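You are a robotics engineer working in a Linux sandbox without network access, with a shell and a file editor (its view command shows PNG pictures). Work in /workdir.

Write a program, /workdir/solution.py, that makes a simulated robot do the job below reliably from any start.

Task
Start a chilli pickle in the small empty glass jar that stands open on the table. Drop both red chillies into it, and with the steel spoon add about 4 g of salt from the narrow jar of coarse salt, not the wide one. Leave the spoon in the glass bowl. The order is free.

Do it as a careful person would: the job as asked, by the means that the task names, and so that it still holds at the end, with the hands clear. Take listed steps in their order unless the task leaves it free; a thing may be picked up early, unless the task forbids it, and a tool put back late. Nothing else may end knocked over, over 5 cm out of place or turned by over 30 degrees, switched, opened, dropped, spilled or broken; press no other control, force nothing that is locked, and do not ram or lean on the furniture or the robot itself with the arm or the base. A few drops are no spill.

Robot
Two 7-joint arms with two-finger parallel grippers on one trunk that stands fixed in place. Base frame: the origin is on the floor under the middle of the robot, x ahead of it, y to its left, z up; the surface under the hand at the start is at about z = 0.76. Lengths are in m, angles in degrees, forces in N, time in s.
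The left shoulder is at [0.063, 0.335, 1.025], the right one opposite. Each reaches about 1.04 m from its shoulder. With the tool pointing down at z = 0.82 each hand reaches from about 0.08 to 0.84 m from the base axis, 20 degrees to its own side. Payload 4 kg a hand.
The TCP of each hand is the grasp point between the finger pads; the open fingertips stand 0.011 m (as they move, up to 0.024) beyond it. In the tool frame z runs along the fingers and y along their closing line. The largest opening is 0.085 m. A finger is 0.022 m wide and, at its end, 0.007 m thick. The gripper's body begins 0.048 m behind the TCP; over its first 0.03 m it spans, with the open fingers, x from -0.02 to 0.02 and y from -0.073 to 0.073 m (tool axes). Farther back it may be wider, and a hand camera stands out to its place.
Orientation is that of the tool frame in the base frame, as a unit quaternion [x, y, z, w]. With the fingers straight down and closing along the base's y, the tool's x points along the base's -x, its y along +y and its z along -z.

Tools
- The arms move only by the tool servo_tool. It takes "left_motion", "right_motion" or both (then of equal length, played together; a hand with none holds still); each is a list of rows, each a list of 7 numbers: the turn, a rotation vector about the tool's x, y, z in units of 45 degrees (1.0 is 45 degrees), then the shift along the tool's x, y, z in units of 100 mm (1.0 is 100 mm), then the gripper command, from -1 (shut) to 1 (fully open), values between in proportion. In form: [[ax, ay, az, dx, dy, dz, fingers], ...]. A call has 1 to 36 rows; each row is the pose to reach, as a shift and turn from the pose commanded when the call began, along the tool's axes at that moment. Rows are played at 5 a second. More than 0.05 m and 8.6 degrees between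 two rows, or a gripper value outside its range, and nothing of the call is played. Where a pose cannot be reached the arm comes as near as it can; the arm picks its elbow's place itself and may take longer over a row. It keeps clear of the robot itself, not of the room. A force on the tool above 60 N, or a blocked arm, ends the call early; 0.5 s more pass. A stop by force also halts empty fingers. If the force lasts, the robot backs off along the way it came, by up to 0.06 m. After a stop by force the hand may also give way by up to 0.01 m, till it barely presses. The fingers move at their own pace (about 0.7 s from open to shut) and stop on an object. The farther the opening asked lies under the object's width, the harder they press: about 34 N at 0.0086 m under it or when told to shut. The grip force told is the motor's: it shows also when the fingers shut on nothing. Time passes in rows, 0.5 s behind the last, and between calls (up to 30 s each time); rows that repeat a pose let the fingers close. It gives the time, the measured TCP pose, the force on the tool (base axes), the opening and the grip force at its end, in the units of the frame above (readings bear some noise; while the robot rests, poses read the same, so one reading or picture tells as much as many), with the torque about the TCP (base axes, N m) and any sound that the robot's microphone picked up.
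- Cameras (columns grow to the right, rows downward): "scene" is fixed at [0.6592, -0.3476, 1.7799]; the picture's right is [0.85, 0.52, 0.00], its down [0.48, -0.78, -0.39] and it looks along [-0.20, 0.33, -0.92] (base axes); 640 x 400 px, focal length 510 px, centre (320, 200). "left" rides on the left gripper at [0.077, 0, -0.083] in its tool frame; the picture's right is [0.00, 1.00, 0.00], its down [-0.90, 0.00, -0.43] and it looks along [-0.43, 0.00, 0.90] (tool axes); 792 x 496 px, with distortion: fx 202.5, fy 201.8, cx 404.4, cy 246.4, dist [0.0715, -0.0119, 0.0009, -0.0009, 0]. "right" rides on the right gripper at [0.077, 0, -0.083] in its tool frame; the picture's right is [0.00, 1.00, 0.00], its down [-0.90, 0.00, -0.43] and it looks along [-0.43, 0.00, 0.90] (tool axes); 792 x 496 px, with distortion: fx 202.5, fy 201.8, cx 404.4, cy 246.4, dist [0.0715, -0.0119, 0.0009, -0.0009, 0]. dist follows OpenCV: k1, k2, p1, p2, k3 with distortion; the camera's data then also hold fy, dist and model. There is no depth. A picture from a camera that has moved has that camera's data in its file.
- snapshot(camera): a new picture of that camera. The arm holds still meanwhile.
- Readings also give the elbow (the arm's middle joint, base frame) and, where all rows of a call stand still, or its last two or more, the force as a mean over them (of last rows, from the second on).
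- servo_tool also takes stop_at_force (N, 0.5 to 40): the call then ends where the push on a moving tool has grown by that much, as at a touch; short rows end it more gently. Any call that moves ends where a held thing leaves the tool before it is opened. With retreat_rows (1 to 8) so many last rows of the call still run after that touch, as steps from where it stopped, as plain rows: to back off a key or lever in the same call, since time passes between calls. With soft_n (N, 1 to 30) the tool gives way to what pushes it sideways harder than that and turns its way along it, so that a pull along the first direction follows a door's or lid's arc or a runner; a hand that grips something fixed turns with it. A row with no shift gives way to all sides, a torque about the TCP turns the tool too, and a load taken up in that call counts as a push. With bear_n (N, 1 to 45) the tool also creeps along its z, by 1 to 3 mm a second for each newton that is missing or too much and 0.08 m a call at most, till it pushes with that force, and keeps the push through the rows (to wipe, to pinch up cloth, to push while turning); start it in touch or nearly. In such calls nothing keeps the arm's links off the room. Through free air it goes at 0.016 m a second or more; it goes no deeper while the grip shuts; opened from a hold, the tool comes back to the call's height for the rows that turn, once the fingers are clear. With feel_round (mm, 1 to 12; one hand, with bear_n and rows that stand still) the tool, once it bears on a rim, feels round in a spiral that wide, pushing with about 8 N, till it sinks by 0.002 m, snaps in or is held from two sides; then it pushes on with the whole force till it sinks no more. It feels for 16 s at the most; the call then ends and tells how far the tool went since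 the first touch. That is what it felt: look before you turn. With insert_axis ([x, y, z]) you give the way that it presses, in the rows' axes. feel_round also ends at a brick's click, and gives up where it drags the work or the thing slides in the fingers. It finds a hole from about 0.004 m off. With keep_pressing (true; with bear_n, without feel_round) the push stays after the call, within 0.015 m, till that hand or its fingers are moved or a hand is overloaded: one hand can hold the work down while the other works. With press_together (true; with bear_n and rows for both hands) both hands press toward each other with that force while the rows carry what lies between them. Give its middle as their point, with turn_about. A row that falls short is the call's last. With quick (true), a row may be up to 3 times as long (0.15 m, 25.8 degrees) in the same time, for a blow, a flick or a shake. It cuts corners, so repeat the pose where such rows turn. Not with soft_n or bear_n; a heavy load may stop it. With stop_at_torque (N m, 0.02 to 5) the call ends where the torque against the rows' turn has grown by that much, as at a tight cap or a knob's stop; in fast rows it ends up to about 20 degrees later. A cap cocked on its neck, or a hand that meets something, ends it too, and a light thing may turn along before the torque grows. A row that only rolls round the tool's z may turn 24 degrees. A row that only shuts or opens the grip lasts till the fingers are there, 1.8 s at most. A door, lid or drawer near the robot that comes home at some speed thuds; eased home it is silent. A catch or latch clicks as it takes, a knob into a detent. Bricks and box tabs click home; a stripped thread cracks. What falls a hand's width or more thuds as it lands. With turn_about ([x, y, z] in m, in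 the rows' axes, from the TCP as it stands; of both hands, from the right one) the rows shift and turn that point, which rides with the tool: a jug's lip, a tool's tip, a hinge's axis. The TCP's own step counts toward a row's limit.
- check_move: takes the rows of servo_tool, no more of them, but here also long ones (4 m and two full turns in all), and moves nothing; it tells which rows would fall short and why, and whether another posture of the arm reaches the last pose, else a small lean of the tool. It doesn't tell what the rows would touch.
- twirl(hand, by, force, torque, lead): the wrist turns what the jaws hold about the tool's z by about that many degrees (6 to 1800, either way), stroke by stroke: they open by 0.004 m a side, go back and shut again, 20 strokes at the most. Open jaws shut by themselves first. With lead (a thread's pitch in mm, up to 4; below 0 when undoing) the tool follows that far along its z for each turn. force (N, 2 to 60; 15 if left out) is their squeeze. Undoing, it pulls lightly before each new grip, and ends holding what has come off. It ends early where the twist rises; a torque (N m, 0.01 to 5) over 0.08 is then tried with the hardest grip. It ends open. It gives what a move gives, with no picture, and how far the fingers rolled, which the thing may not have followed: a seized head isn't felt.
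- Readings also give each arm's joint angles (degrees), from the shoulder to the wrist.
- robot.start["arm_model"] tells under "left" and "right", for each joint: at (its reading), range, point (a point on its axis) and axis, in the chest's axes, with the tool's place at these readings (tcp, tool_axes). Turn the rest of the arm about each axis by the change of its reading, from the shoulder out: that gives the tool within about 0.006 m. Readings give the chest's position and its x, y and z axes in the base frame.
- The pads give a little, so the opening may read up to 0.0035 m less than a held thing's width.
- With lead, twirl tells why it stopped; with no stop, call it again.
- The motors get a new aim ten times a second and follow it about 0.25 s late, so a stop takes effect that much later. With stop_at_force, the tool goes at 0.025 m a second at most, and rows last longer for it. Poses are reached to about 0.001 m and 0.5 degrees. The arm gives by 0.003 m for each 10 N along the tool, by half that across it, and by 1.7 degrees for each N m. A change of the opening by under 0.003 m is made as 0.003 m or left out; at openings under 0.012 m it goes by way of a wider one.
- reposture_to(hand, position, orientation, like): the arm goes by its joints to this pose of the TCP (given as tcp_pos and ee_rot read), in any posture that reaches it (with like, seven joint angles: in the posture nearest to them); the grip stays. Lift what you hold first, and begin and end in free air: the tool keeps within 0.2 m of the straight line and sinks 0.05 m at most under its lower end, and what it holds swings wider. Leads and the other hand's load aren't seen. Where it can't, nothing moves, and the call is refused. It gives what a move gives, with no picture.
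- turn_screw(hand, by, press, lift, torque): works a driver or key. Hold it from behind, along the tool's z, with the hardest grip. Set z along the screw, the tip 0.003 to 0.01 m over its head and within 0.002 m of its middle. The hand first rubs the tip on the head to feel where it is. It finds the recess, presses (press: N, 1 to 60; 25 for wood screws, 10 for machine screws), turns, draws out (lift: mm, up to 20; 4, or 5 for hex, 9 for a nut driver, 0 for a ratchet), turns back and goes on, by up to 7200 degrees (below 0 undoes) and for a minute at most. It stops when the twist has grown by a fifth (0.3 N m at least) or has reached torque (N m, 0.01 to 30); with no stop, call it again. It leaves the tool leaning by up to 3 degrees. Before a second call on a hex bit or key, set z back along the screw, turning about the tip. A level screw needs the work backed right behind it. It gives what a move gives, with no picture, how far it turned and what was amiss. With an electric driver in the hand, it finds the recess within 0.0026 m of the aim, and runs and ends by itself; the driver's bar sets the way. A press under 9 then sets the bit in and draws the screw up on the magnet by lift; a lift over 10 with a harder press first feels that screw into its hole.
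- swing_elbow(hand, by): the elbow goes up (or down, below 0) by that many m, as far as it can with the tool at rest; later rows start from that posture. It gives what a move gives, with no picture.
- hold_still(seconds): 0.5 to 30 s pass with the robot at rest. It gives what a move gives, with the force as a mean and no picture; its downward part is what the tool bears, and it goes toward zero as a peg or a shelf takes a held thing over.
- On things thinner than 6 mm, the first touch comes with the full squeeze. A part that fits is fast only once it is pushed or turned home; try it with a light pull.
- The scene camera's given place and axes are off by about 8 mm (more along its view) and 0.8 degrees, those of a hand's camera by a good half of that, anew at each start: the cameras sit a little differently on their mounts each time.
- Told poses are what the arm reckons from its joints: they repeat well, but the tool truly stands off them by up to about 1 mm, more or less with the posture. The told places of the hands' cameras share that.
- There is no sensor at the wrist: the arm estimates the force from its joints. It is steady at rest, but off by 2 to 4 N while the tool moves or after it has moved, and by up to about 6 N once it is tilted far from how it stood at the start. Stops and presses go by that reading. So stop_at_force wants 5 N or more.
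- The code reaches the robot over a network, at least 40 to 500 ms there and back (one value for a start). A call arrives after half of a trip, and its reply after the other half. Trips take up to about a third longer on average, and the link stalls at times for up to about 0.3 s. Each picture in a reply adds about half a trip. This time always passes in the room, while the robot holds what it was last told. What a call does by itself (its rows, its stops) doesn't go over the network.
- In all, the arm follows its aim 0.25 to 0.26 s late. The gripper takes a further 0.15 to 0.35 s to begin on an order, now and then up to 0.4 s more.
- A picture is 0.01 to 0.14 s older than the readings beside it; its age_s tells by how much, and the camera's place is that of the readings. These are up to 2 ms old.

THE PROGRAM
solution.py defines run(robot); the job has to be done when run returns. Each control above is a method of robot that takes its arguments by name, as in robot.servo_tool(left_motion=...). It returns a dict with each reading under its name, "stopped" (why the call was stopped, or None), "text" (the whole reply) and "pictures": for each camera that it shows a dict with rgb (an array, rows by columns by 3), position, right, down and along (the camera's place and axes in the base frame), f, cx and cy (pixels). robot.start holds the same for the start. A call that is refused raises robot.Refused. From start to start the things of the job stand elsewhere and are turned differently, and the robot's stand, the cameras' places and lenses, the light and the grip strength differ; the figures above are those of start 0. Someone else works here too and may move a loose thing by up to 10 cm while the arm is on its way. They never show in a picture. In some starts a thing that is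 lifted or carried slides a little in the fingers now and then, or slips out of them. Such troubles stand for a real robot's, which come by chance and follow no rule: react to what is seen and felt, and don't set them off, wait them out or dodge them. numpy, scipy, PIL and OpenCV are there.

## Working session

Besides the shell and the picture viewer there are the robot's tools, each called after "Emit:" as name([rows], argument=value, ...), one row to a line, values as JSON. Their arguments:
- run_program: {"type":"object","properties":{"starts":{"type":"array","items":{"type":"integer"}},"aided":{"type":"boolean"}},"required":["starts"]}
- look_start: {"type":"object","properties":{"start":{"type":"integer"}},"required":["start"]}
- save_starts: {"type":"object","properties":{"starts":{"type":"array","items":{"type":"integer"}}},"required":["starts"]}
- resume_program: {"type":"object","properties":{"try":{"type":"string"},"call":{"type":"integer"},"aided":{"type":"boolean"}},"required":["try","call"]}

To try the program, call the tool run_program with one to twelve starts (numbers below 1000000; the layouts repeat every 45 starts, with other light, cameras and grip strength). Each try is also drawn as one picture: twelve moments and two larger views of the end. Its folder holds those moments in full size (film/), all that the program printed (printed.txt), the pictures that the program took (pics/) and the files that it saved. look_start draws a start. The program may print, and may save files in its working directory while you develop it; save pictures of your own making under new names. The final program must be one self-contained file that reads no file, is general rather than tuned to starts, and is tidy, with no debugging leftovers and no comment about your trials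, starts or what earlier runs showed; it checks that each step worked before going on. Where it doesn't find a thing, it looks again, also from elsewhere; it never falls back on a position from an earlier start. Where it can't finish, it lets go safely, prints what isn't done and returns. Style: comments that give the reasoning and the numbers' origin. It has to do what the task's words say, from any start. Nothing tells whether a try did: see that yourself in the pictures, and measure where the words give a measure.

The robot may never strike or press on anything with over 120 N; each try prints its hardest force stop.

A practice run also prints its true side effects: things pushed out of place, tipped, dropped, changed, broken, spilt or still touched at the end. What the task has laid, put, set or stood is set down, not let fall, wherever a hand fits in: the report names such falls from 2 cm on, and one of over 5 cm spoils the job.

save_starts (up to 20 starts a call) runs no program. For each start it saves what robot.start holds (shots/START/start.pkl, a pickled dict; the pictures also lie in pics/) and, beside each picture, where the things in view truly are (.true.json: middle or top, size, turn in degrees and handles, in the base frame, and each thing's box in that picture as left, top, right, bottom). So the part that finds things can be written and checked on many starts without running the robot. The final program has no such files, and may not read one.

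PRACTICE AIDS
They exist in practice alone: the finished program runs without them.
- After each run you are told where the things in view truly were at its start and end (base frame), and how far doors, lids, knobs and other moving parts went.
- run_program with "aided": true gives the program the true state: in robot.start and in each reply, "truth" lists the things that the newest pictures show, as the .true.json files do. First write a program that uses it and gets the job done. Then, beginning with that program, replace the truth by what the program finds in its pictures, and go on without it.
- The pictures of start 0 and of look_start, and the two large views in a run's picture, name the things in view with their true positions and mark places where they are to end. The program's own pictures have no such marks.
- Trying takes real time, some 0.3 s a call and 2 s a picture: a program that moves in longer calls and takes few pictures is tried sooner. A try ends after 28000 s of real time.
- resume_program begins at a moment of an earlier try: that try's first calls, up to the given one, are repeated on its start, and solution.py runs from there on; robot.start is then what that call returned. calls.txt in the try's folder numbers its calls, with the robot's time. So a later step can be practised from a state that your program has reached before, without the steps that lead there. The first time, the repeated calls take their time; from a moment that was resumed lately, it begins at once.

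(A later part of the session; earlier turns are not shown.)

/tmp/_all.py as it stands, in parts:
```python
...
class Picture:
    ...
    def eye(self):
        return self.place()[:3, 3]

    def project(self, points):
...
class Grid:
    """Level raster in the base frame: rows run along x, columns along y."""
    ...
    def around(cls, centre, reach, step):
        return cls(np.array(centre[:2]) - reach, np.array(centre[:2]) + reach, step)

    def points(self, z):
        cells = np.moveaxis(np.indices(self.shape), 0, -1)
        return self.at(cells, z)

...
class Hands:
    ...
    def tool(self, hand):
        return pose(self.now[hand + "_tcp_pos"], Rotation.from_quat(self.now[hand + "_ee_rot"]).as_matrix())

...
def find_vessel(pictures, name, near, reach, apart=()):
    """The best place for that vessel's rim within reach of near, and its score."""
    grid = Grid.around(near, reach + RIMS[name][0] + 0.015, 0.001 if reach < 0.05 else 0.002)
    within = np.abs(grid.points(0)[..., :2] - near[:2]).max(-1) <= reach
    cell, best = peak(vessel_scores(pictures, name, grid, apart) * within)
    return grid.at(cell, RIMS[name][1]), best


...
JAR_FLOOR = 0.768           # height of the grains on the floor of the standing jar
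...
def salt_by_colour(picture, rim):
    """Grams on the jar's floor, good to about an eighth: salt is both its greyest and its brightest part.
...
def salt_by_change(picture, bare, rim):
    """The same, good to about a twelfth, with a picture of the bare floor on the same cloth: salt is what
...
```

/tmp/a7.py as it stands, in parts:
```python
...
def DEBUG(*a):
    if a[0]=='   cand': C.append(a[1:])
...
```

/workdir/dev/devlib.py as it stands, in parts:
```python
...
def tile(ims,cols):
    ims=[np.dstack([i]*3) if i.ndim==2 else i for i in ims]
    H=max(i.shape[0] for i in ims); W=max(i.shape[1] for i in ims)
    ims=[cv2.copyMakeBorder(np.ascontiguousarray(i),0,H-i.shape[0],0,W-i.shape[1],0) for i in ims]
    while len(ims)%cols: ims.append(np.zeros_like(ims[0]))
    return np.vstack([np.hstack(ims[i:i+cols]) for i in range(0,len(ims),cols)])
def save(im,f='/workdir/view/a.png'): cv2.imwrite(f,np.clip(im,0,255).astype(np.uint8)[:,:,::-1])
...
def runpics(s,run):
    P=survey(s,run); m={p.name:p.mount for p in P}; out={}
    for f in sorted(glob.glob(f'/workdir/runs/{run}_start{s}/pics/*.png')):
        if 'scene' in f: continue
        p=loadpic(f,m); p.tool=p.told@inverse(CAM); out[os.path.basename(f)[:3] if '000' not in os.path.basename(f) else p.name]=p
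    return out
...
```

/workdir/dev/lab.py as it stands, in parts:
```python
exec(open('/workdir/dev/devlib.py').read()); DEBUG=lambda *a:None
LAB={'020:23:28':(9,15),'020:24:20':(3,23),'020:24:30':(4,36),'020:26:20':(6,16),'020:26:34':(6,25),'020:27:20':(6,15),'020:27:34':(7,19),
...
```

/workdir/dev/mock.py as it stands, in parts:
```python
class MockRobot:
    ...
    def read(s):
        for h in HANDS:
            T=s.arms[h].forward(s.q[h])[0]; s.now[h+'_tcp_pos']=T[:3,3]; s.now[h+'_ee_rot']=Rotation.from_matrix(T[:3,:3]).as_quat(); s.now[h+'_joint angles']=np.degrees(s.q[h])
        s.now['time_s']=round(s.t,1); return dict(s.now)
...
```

Emit:
run_program(starts=[34,35,36,37,38,39,40,41], aided=false)

```text
start 34: the program ran to its end; ended at 464 s after 235 calls; force stops 0; side effects: none; picture: runs/032_start34/film.png
truly, at the start (base frame, m): chilli middle [0.34, 0.015, 0.763], turned 69.0 degrees; empty jar middle [0.844, -0.046, 0.819], turned -42.0 degrees; chilli middle [0.353, -0.351, 0.764], turned -27.0 degrees; spoon middle [0.683, 0.11, 0.8], turned 13.0 degrees; salt jar middle [0.942, 0.178, 0.821], turned 28.0 degrees; glass bowl middle [0.638, 0.108, 0.787], turned -90.0 degrees; turmeric slice middle [0.497, -0.164, 0.767], turned 50.0 degrees; chilli middle [0.509, -0.253, 0.764], turned -90.0 degrees; turmeric slice middle [0.519, -0.147, 0.773], turned -170.0 degrees; turmeric slice middle [0.526, -0.172, 0.769], turned -20.0 degrees; turmeric slice middle [0.502, -0.13, 0.768], turned 120.0 degrees; blue saucer middle [0.515, -0.155, 0.769], turned -90.0 degrees; turmeric slice middle [0.517, -0.15, 0.768], turned -90.0 degrees; chilli middle [0.509, -0.323, 0.763], turned -95.0 degrees; chilli middle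 [0.508, -0.385, 0.763], turned -89.0 degrees; ginger slice middle [0.499, -0.031, 0.768], turned -20.0 degrees
truly, at the end (base frame, m): chilli middle [0.938, -0.017, 0.797], turned 73.0 degrees; empty jar middle [0.94, -0.013, 0.819], turned -39.0 degrees; chilli middle [0.944, -0.012, 0.792], turned -165.0 degrees; spoon middle [0.633, 0.07, 0.799], turned -98.0 degrees; salt jar middle [0.945, 0.181, 0.821], turned 30.0 degrees; glass bowl middle [0.639, 0.11, 0.787], turned -91.0 degrees; turmeric end middle [0.928, -0.105, 0.765], turned -90.0 degrees; steel bowl middle [0.83, 0.395, 0.815], turned -90.0 degrees; chopping board middle [0.887, -0.223, 0.764], turned -92.0 degrees; red pepper spike middle [0.744, -0.25, 0.77], turned -90.0 degrees; orange lid middle [1.072, -0.222, 0.889], turned -104.0 degrees; chopstick middle [0.893, -0.236, 0.77], turned -128.0 degrees; clay cup middle [0.725, 0.405, 0.78], turned -90.0 degrees; leafy twig middle [0.634, 0.032, 0.766], turned -90.0 degrees; chopstick middle [0.85, -0.265, 0.77], turned -131.0 degrees; green pepper spike middle [0.972, -0.24, 0.774], turned -90.0 degrees
Trying again: the salt jar slipped out of the left hand.
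In the jar: about 4.4 g of salt and 2 red chillies.

start 35: the program ran to its end; ended at 503 s after 285 calls; force stops 0; side effects: none; picture: runs/032_start35/film.png
truly, at the start (base frame, m): chilli middle [0.321, -0.051, 0.763], turned 104.0 degrees; empty jar middle [0.694, 0.022, 0.819], turned 26.0 degrees; chilli middle [0.266, -0.305, 0.764], turned 35.0 degrees; spoon middle [0.683, 0.21, 0.8], turned 13.0 degrees; salt jar middle [0.921, 0.143, 0.821], turned -147.0 degrees; glass bowl middle [0.638, 0.208, 0.787], turned -90.0 degrees; turmeric slice middle [0.497, -0.064, 0.767], turned 50.0 degrees; turmeric slice middle [0.519, -0.047, 0.773], turned -170.0 degrees; chilli middle [0.509, -0.153, 0.764], turned -90.0 degrees; turmeric slice middle [0.526, -0.072, 0.769], turned -20.0 degrees; turmeric slice middle [0.517, -0.05, 0.768], turned -90.0 degrees; blue saucer middle [0.515, -0.055, 0.769], turned -90.0 degrees; turmeric slice middle [0.502, -0.03, 0.768], turned 120.0 degrees; candle middle [0.49, 0.215, 0.782], turned -90.0 degrees; chilli middle [0.509, -0.223, 0.763], turned -95.0 degrees; ginger slice middle [0.504, 0.097, 0.773], turned -170.0 degrees
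truly, at the end (base frame, m): chilli middle [0.689, -0.008, 0.798], turned 109.0 degrees; empty jar middle [0.693, -0.017, 0.819], turned 26.0 degrees; chilli middle [0.695, -0.021, 0.796], turned 81.0 degrees; spoon middle [0.627, 0.173, 0.799], turned -107.0 degrees; salt jar middle [0.914, 0.147, 0.821], turned -153.0 degrees; glass bowl middle [0.641, 0.212, 0.787], turned -90.0 degrees; turmeric slice middle [0.519, -0.047, 0.773], turned -170.0 degrees; turmeric slice middle [0.526, -0.072, 0.769], turned -20.0 degrees; turmeric slice middle [0.517, -0.05, 0.768], turned -90.0 degrees; blue saucer middle [0.515, -0.055, 0.769], turned -90.0 degrees; turmeric slice middle [0.497, -0.064, 0.767], turned 50.0 degrees; turmeric slice middle [0.502, -0.03, 0.768], turned 120.0 degrees; chilli middle [0.509, -0.153, 0.764], turned -90.0 degrees; lemon wedge middle [0.521, 0.431, 0.77], turned -85.0 degrees; lemon wedge middle [0.552, 0.431, 0.771], turned -88.0 degrees; candle middle [0.49, 0.215, 0.782], turned -90.0 degrees
In the jar: about 4.0 g of salt and 2 red chillies.

start 36: the program ran to its end; ended at 621 s after 295 calls; force stops 0; side effects: none; picture: runs/032_start36/film.png
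truly, at the start (base frame, m): chilli middle [0.273, 0.158, 0.763], turned 55.0 degrees; empty jar middle [0.68, -0.06, 0.819], turned -90.0 degrees; chilli middle [0.427, -0.277, 0.764], turned -11.0 degrees; spoon middle [0.683, 0.16, 0.8], turned 13.0 degrees; salt jar middle [1.025, 0.199, 0.821], turned -7.0 degrees; glass bowl middle [0.638, 0.158, 0.787], turned -90.0 degrees; candle middle [0.49, 0.165, 0.782], turned -90.0 degrees; ginger slice middle [0.504, 0.047, 0.773], turned -170.0 degrees; ginger slice middle [0.502, 0.048, 0.768], turned -90.0 degrees; chilli middle [0.509, -0.203, 0.764], turned -90.0 degrees; turmeric slice middle [0.497, -0.114, 0.767], turned 50.0 degrees; turmeric slice middle [0.519, -0.097, 0.773], turned -170.0 degrees; turmeric slice middle [0.526, -0.122, 0.769], turned -20.0 degrees; blue saucer middle [0.515, -0.105, 0.769], turned -90.0 degrees; turmeric slice middle [0.517, -0.1, 0.768], turned -90.0 degrees; chilli middle [0.509, -0.273, 0.763], turned -95.0 degrees
truly, at the end (base frame, m): chilli middle [0.694, -0.067, 0.807], turned 46.0 degrees; empty jar middle [0.681, -0.061, 0.819], turned -88.0 degrees; chilli middle [0.682, -0.055, 0.792], turned -137.0 degrees; spoon middle [0.618, 0.128, 0.799], turned -125.0 degrees; salt jar middle [1.027, 0.198, 0.821], turned 5.0 degrees; glass bowl middle [0.641, 0.162, 0.787], turned -90.0 degrees; turmeric slice middle [0.519, -0.097, 0.773], turned -170.0 degrees; turmeric slice middle [0.526, -0.122, 0.769], turned -20.0 degrees; turmeric slice middle [0.517, -0.1, 0.768], turned -90.0 degrees; turmeric slice middle [0.497, -0.114, 0.767], turned 50.0 degrees; blue saucer middle [0.515, -0.105, 0.769], turned -90.0 degrees; turmeric slice middle [0.502, -0.08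, 0.768], turned 120.0 degrees; chilli middle [0.509, -0.203, 0.764], turned -90.0 degrees; steel bowl middle [0.83, 0.445, 0.815], turned -90.0 degrees; ginger slice middle [0.527, 0.009, 0.767], turned 50.0 degrees; ginger slice middle [0.499, 0.019, 0.768], turned -20.0 degrees
In the jar: about 3.9 g of salt and 2 red chillies.

start 37: the program ran to its end; ended at 270 s after 161 calls; force stops 0; side effects: none; picture: runs/032_start37/film.png
truly, at the start (base frame, m): chilli middle [0.349, 0.118, 0.763], turned 25.0 degrees; empty jar middle [0.623, -0.273, 0.819], turned 82.0 degrees; chilli middle [0.308, -0.409, 0.764], turned -154.0 degrees; spoon middle [0.683, 0.11, 0.8], turned 13.0 degrees; salt jar middle [0.88, 0.231, 0.821], turned 61.0 degrees; glass bowl middle [0.638, 0.108, 0.787], turned -90.0 degrees; candle middle [0.49, 0.115, 0.782], turned -90.0 degrees; chilli middle [0.509, -0.253, 0.764], turned -90.0 degrees; chilli middle [0.509, -0.323, 0.763], turned -95.0 degrees; turmeric slice middle [0.497, -0.164, 0.767], turned 50.0 degrees; turmeric slice middle [0.519, -0.147, 0.773], turned -170.0 degrees; turmeric slice middle [0.526, -0.172, 0.769], turned -20.0 degrees; blue saucer middle [0.515, -0.155, 0.769], turned -90.0 degrees; turmeric slice middle [0.517, -0.15, 0.768], turned -90.0 degrees; turmeric slice middle [0.502, -0.13, 0.768], turned 120.0 degrees; chilli middle [0.508, -0.385, 0.763], turned -89.0 degrees
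truly, at the end (base frame, m): chilli middle [0.634, -0.285, 0.808], turned 58.0 degrees; empty jar middle [0.623, -0.273, 0.819], turned 82.0 degrees; chilli middle [0.634, -0.257, 0.805], turned -114.0 degrees; spoon middle [0.612, 0.077, 0.799], turned -128.0 degrees; salt jar middle [0.883, 0.23, 0.821], turned 61.0 degrees; glass bowl middle [0.638, 0.108, 0.787], turned -90.0 degrees; chilli middle [0.509, -0.253, 0.764], turned -90.0 degrees; chilli middle [0.509, -0.323, 0.763], turned -95.0 degrees; steel bowl middle [0.83, 0.395, 0.815], turned -90.0 degrees; chilli middle [0.508, -0.385, 0.763], turned -89.0 degrees; turmeric slice middle [0.526, -0.172, 0.769], turned -20.0 degrees; turmeric slice middle [0.497, -0.164, 0.767], turned 50.0 degrees; turmeric slice middle [0.519, -0.147, 0.773], turned -170.0 degrees; blue saucer middle [0.515, -0.155, 0.769], turned -90.0 degrees; turmeric slice middle [0.517, -0.15, 0.768], turned -90.0 degrees; clay cup middle [0.725, 0.405, 0.78], turned -90.0 degrees
In the jar: about 4.3 g of salt and 2 red chillies.

start 38: the program ran to its end; ended at 403 s after 200 calls; force stops 0; side effects: none; picture: runs/032_start38/film.png
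truly, at the start (base frame, m): chilli middle [0.252, -0.017, 0.763], turned 6.0 degrees; empty jar middle [0.827, 0.106, 0.819], turned 84.0 degrees; chilli middle [0.269, -0.253, 0.764], turned -117.0 degrees; spoon middle [0.683, 0.26, 0.8], turned 13.0 degrees; salt jar middle [0.972, 0.236, 0.821], turned 113.0 degrees; glass bowl middle [0.638, 0.258, 0.787], turned -90.0 degrees; candle middle [0.49, 0.265, 0.782], turned -90.0 degrees; ginger slice middle [0.504, 0.147, 0.773], turned -170.0 degrees; ginger slice middle [0.502, 0.148, 0.768], turned -90.0 degrees; ginger slice middle [0.499, 0.119, 0.768], turned -20.0 degrees; white saucer middle [0.515, 0.13, 0.769], turned -90.0 degrees; ginger slice middle [0.533, 0.14, 0.768], turned 120.0 degrees; ginger slice middle [0.527, 0.109, 0.767], turned 50.0 degrees; chilli middle [0.509, -0.103, 0.764], turned -90.0 degrees; turmeric slice middle [0.502, 0.02, 0.768], turned 120.0 degrees; leafy twig middle [0.634, 0.182, 0.766], turned -90.0 degrees
truly, at the end (base frame, m): chilli middle [0.812, 0.093, 0.799], turned 47.0 degrees; empty jar middle [0.81, 0.109, 0.819], turned 86.0 degrees; chilli middle [0.811, 0.11, 0.796], turned 96.0 degrees; spoon middle [0.629, 0.223, 0.799], turned -104.0 degrees; salt jar middle [0.971, 0.235, 0.821], turned 111.0 degrees; glass bowl middle [0.641, 0.262, 0.787], turned -92.0 degrees; leafy twig middle [0.634, 0.182, 0.766], turned -90.0 degrees; turmeric root middle [0.509, -0.334, 0.768], turned -90.0 degrees; garlic bulb middle [0.656, -0.299, 0.772], turned -127.0 degrees; garlic bulb middle [0.666, -0.265, 0.771], turned 35.0 degrees; chilli middle [0.508, -0.235, 0.763], turned -89.0 degrees; garlic bulb middle [0.67, -0.336, 0.773], turned -95.0 degrees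; garlic bulb middle [0.692, -0.292, 0.772], turned -156.0 degrees; turmeric root middle [0.498, -0.381, 0.768], turned -90.0 degrees; ginger slice middle [0.533, 0.14, 0.768], turned 120.0 degrees; chilli middle [0.509, -0.173, 0.763], turned -95.0 degrees
In the jar: about 4.3 g of salt and 2 red chillies.

start 39: the program ran to its end; ended at 300 s after 184 calls; force stops 0; side effects: none; picture: runs/032_start39/film.png
truly, at the start (base frame, m): chilli middle [0.299, -0.117, 0.763], turned 136.0 degrees; empty jar middle [0.655, -0.099, 0.819], turned 59.0 degrees; chilli middle [0.401, -0.383, 0.764], turned -93.0 degrees; spoon middle [0.683, 0.11, 0.8], turned 13.0 degrees; salt jar middle [0.725, 0.249, 0.821], turned -42.0 degrees; glass bowl middle [0.638, 0.108, 0.787], turned -90.0 degrees; candle middle [0.49, 0.115, 0.782], turned -90.0 degrees; ginger slice middle [0.504, -0.002, 0.773], turned -170.0 degrees; ginger slice middle [0.502, -0.002, 0.768], turned -90.0 degrees
truly, at the end (base frame, m): chilli middle [0.659, -0.102, 0.796], turned 25.0 degrees; empty jar middle [0.656, -0.099, 0.819], turned 59.0 degrees; chilli middle [0.67, -0.086, 0.805], turned -137.0 degrees; spoon middle [0.612, 0.076, 0.799], turned -128.0 degrees; salt jar middle [0.726, 0.249, 0.821], turned -42.0 degrees; glass bowl middle [0.638, 0.108, 0.787], turned -90.0 degrees; turmeric slice middle [0.519, -0.147, 0.773], turned -170.0 degrees; turmeric slice middle [0.517, -0.15, 0.768], turned -90.0 degrees; turmeric slice middle [0.526, -0.172, 0.769], turned -20.0 degrees; turmeric slice middle [0.502, -0.13, 0.768], turned 120.0 degrees; blue saucer middle [0.515, -0.155, 0.769], turned -90.0 degrees; turmeric slice middle [0.497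, -0.164, 0.767], turned 50.0 degrees; lemon wedge middle [0.582, 0.332, 0.77], turned -100.0 degrees; lemon wedge middle [0.552, 0.331, 0.771], turned -88.0 degrees; lemon wedge middle [0.521, 0.332, 0.77], turned -85.0 degrees; ginger slice middle [0.527, -0.041, 0.767], turned 50.0 degrees
In the jar: about 3.7 g of salt and 2 red chillies.

start 40: the program ran to its end; ended at 322 s after 175 calls; force stops 0; side effects: none; picture: runs/032_start40/film.png
truly, at the start (base frame, m): chilli middle [0.251, -0.159, 0.763], turned 171.0 degrees; empty jar middle [0.746, -0.019, 0.819], turned -157.0 degrees; chilli middle [0.39, -0.263, 0.764], turned -154.0 degrees; spoon middle [0.683, 0.16, 0.8], turned 13.0 degrees; salt jar middle [0.996, -0.021, 0.821], turned -175.0 degrees; glass bowl middle [0.638, 0.158, 0.787], turned -90.0 degrees; candle middle [0.49, 0.165, 0.782], turned -90.0 degrees; chilli middle [0.509, -0.203, 0.764], turned -90.0 degrees; chilli middle [0.509, -0.273, 0.763], turned -95.0 degrees; turmeric slice middle [0.497, -0.114, 0.767], turned 50.0 degrees; ginger slice middle [0.504, 0.048, 0.773], turned -170.0 degrees; chilli middle [0.508, -0.335, 0.763], turned -89.0 degrees; turmeric slice middle [0.526, -0.122, 0.769], turned -20.0 degrees; turmeric slice middle [0.519, -0.097, 0.773], turned -170.0 degrees; ginger slice middle [0.502, 0.048, 0.768], turned -90.0 degrees; blue saucer middle [0.515, -0.105, 0.769], turned -90.0 degrees
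truly, at the end (base frame, m): chilli middle [0.765, -0.043, 0.809], turned 154.0 degrees; empty jar middle [0.749, -0.049, 0.819], turned -157.0 degrees; chilli middle [0.748, -0.055, 0.792], turned 148.0 degrees; spoon middle [0.617, 0.125, 0.799], turned -126.0 degrees; salt jar middle [0.998, -0.022, 0.821], turned -176.0 degrees; glass bowl middle [0.639, 0.16, 0.787], turned -90.0 degrees; lemon wedge middle [0.521, 0.382, 0.77], turned -85.0 degrees; turmeric slice middle [0.519, -0.097, 0.773], turned -170.0 degrees; lemon wedge middle [0.552, 0.381, 0.771], turned -88.0 degrees; turmeric slice middle [0.526, -0.122, 0.769], turned -20.0 degrees; turmeric slice middle [0.517, -0.1, 0.768], turned -90.0 degrees; lemon wedge middle [0.582, 0.382, 0.77], turned -100.0 degrees; blue saucer middle [0.515, -0.105, 0.769], turned -90.0 degrees; lemon wedge middle [0.522, 0.427, 0.77], turned -98.0 degrees; turmeric slice middle [0.502, -0.08, 0.768], turned 120.0 degrees; lemon wedge middle [0.553, 0.43, 0.771], turned -91.0 degrees
In the jar: about 3.8 g of salt and 2 red chillies.

start 41: the program ran to its end; ended at 601 s after 331 calls; force stops 0; side effects: none; picture: runs/032_start41/film.png
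truly, at the start (base frame, m): chilli middle [0.346, 0.092, 0.763], turned -100.0 degrees; empty jar middle [0.657, -0.014, 0.819], turned -111.0 degrees; chilli middle [0.321, -0.306, 0.764], turned -67.0 degrees; spoon middle [0.683, 0.16, 0.8], turned 13.0 degrees; salt jar middle [0.9, 0.027, 0.821], turned -26.0 degrees; glass bowl middle [0.638, 0.158, 0.787], turned -90.0 degrees; turmeric slice middle [0.497, -0.114, 0.767], turned 50.0 degrees; turmeric slice middle [0.519, -0.097, 0.773], turned -170.0 degrees; turmeric slice middle [0.526, -0.122, 0.769], turned -20.0 degrees; turmeric slice middle [0.502, -0.08, 0.768], turned 120.0 degrees; turmeric slice middle [0.517, -0.1, 0.768], turned -90.0 degrees; blue saucer middle [0.515, -0.105, 0.769], turned -90.0 degrees; chilli middle [0.509, -0.203, 0.764], turned -90.0 degrees; chilli middle [0.509, -0.273, 0.763], turned -95.0 degrees; ginger slice middle [0.499, 0.019, 0.768], turned -20.0 degrees; ginger slice middle [0.527, 0.009, 0.767], turned 50.0 degrees
truly, at the end (base frame, m): chilli middle [0.665, -0.032, 0.806], turned -144.0 degrees; empty jar middle [0.655, -0.029, 0.819], turned -110.0 degrees; chilli middle [0.669, -0.016, 0.805], turned -132.0 degrees; spoon middle [0.609, 0.142, 0.799], turned -139.0 degrees; salt jar middle [0.902, 0.027, 0.821], turned -32.0 degrees; glass bowl middle [0.643, 0.166, 0.787], turned -92.0 degrees; turmeric slice middle [0.519, -0.097, 0.773], turned -170.0 degrees; turmeric slice middle [0.517, -0.1, 0.768], turned -90.0 degrees; turmeric slice middle [0.526, -0.122, 0.769], turned -20.0 degrees; turmeric slice middle [0.502, -0.08, 0.768], turned 120.0 degrees; blue saucer middle [0.515, -0.105, 0.769], turned -90.0 degrees; turmeric slice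 middle [0.497, -0.114, 0.767], turned 50.0 degrees; lemon wedge middle [0.521, 0.381, 0.77], turned -85.0 degrees; lemon wedge middle [0.552, 0.381, 0.771], turned -88.0 degrees; ginger slice middle [0.527, 0.009, 0.767], turned 50.0 degrees; ginger slice middle [0.499, 0.019, 0.768], turned -20.0 degrees
Trying again: the salt jar slipped out of the left hand.
In the jar: about 4.0 g of salt and 2 red chillies.
```

```bash
cd /workdir && cat > dev/floor.py <<'E'
"""floor.py RUN COLS start[:index] ... : the jar's floor in the last picture taken straight down into it (tidy builds)"""
exec(open('/workdir/dev/devlib.py').read()); DEBUG=lambda *a:None
run=sys.argv[1]; ims=[]
for a in sys.argv[3:]:
    s,*k=map(int,a.split(':')); P=runpics(s,run); tops=[]
    for n,p in P.items():
        if p.name!='right' or not 0.985<p.eye[2]<1.1: continue
        if abs(p.tool[2,1])<0.5: continue       # rolled, as for the top views
        p.opening=0.002
        place,score=find_vessel([p],'empty jar',p.eye,0.04)
        if score>0.35 and np.linalg.norm((p.eye-place)[:2])<0.025: tops.append((n,p,place))
    print(s,[(n,round(salt_by_colour(p,pl),2),round(salt_by_change(p,tops[0][1],pl),2) if n!=tops[0][0] else 0) for n,p,pl in tops])
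    if not tops: continue
    n,p,rim=tops[k[0] if k else -1]
    pts=Grid.around(rim,0.04,0.000125).points(JAR_FLOOR)
    g=cv2.remap(p.rgb,p.project(pts).astype(np.float32),None,cv2.INTER_LANCZOS4).astype(np.float32)[...,1:].mean(2)
    lo,hi=np.percentile(g,20),np.percentile(g,99.7); g=np.dstack([np.clip((g-lo)/(hi-lo),0,1)*255]*3).astype(np.uint8).copy()
    cv2.putText(g,'%d:%s'%(s,n),(5,20),0,0.6,(255,255,0),2); ims.append(g)
save(tile(ims,int(sys.argv[2])))
E
python3 dev/floor.py 032 2 34 35 36 37 && cp view/a.png view/b.png && python3 dev/floor.py 032 2 38 39 40 41
```

```text
cal 34 901 4.9
34 [('151', 3.14, 0), ('174', 3.71, np.float64(3.2)), ('198', 4.56, np.float64(4.51))]
cal 35 903 5.0
35 [('101', 3.52, 0), ('190', 2.47, np.float64(2.71)), ('247', 3.9, np.float64(4.34))]
cal 36 881 4.1
36 [('127', 4.18, 0), ('158', 2.75, np.float64(2.79)), ('261', 3.8, np.float64(3.76))]
cal 37 961 3.7
37 [('070', 5.22, 0), ('091', 3.23, np.float64(3.28)), ('111', 4.28, np.float64(4.26))]
cal 38 852 4.3
38 [('109', 2.85, 0), ('130', 3.52, np.float64(3.77)), ('155', 4.18, np.float64(4.35))]
cal 39 886 4.3
39 [('090', 4.46, 0), ('114', 3.61, np.float64(3.36)), ('136', 3.8, np.float64(3.53))]
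cal 40 815 3.7
40 [('101', 8.27, 0), ('126', 3.8, np.float64(3.91))]
cal 41 764 3.8
41 [('107', 3.61, 0), ('141', 2.47, np.float64(2.3)), ('160', 3.52, np.float64(3.03)), ('179', 3.71, np.float64(3.2)), ('267', 3.61, np.float64(3.36)), ('296', 4.08, np.float64(3.69))]
```

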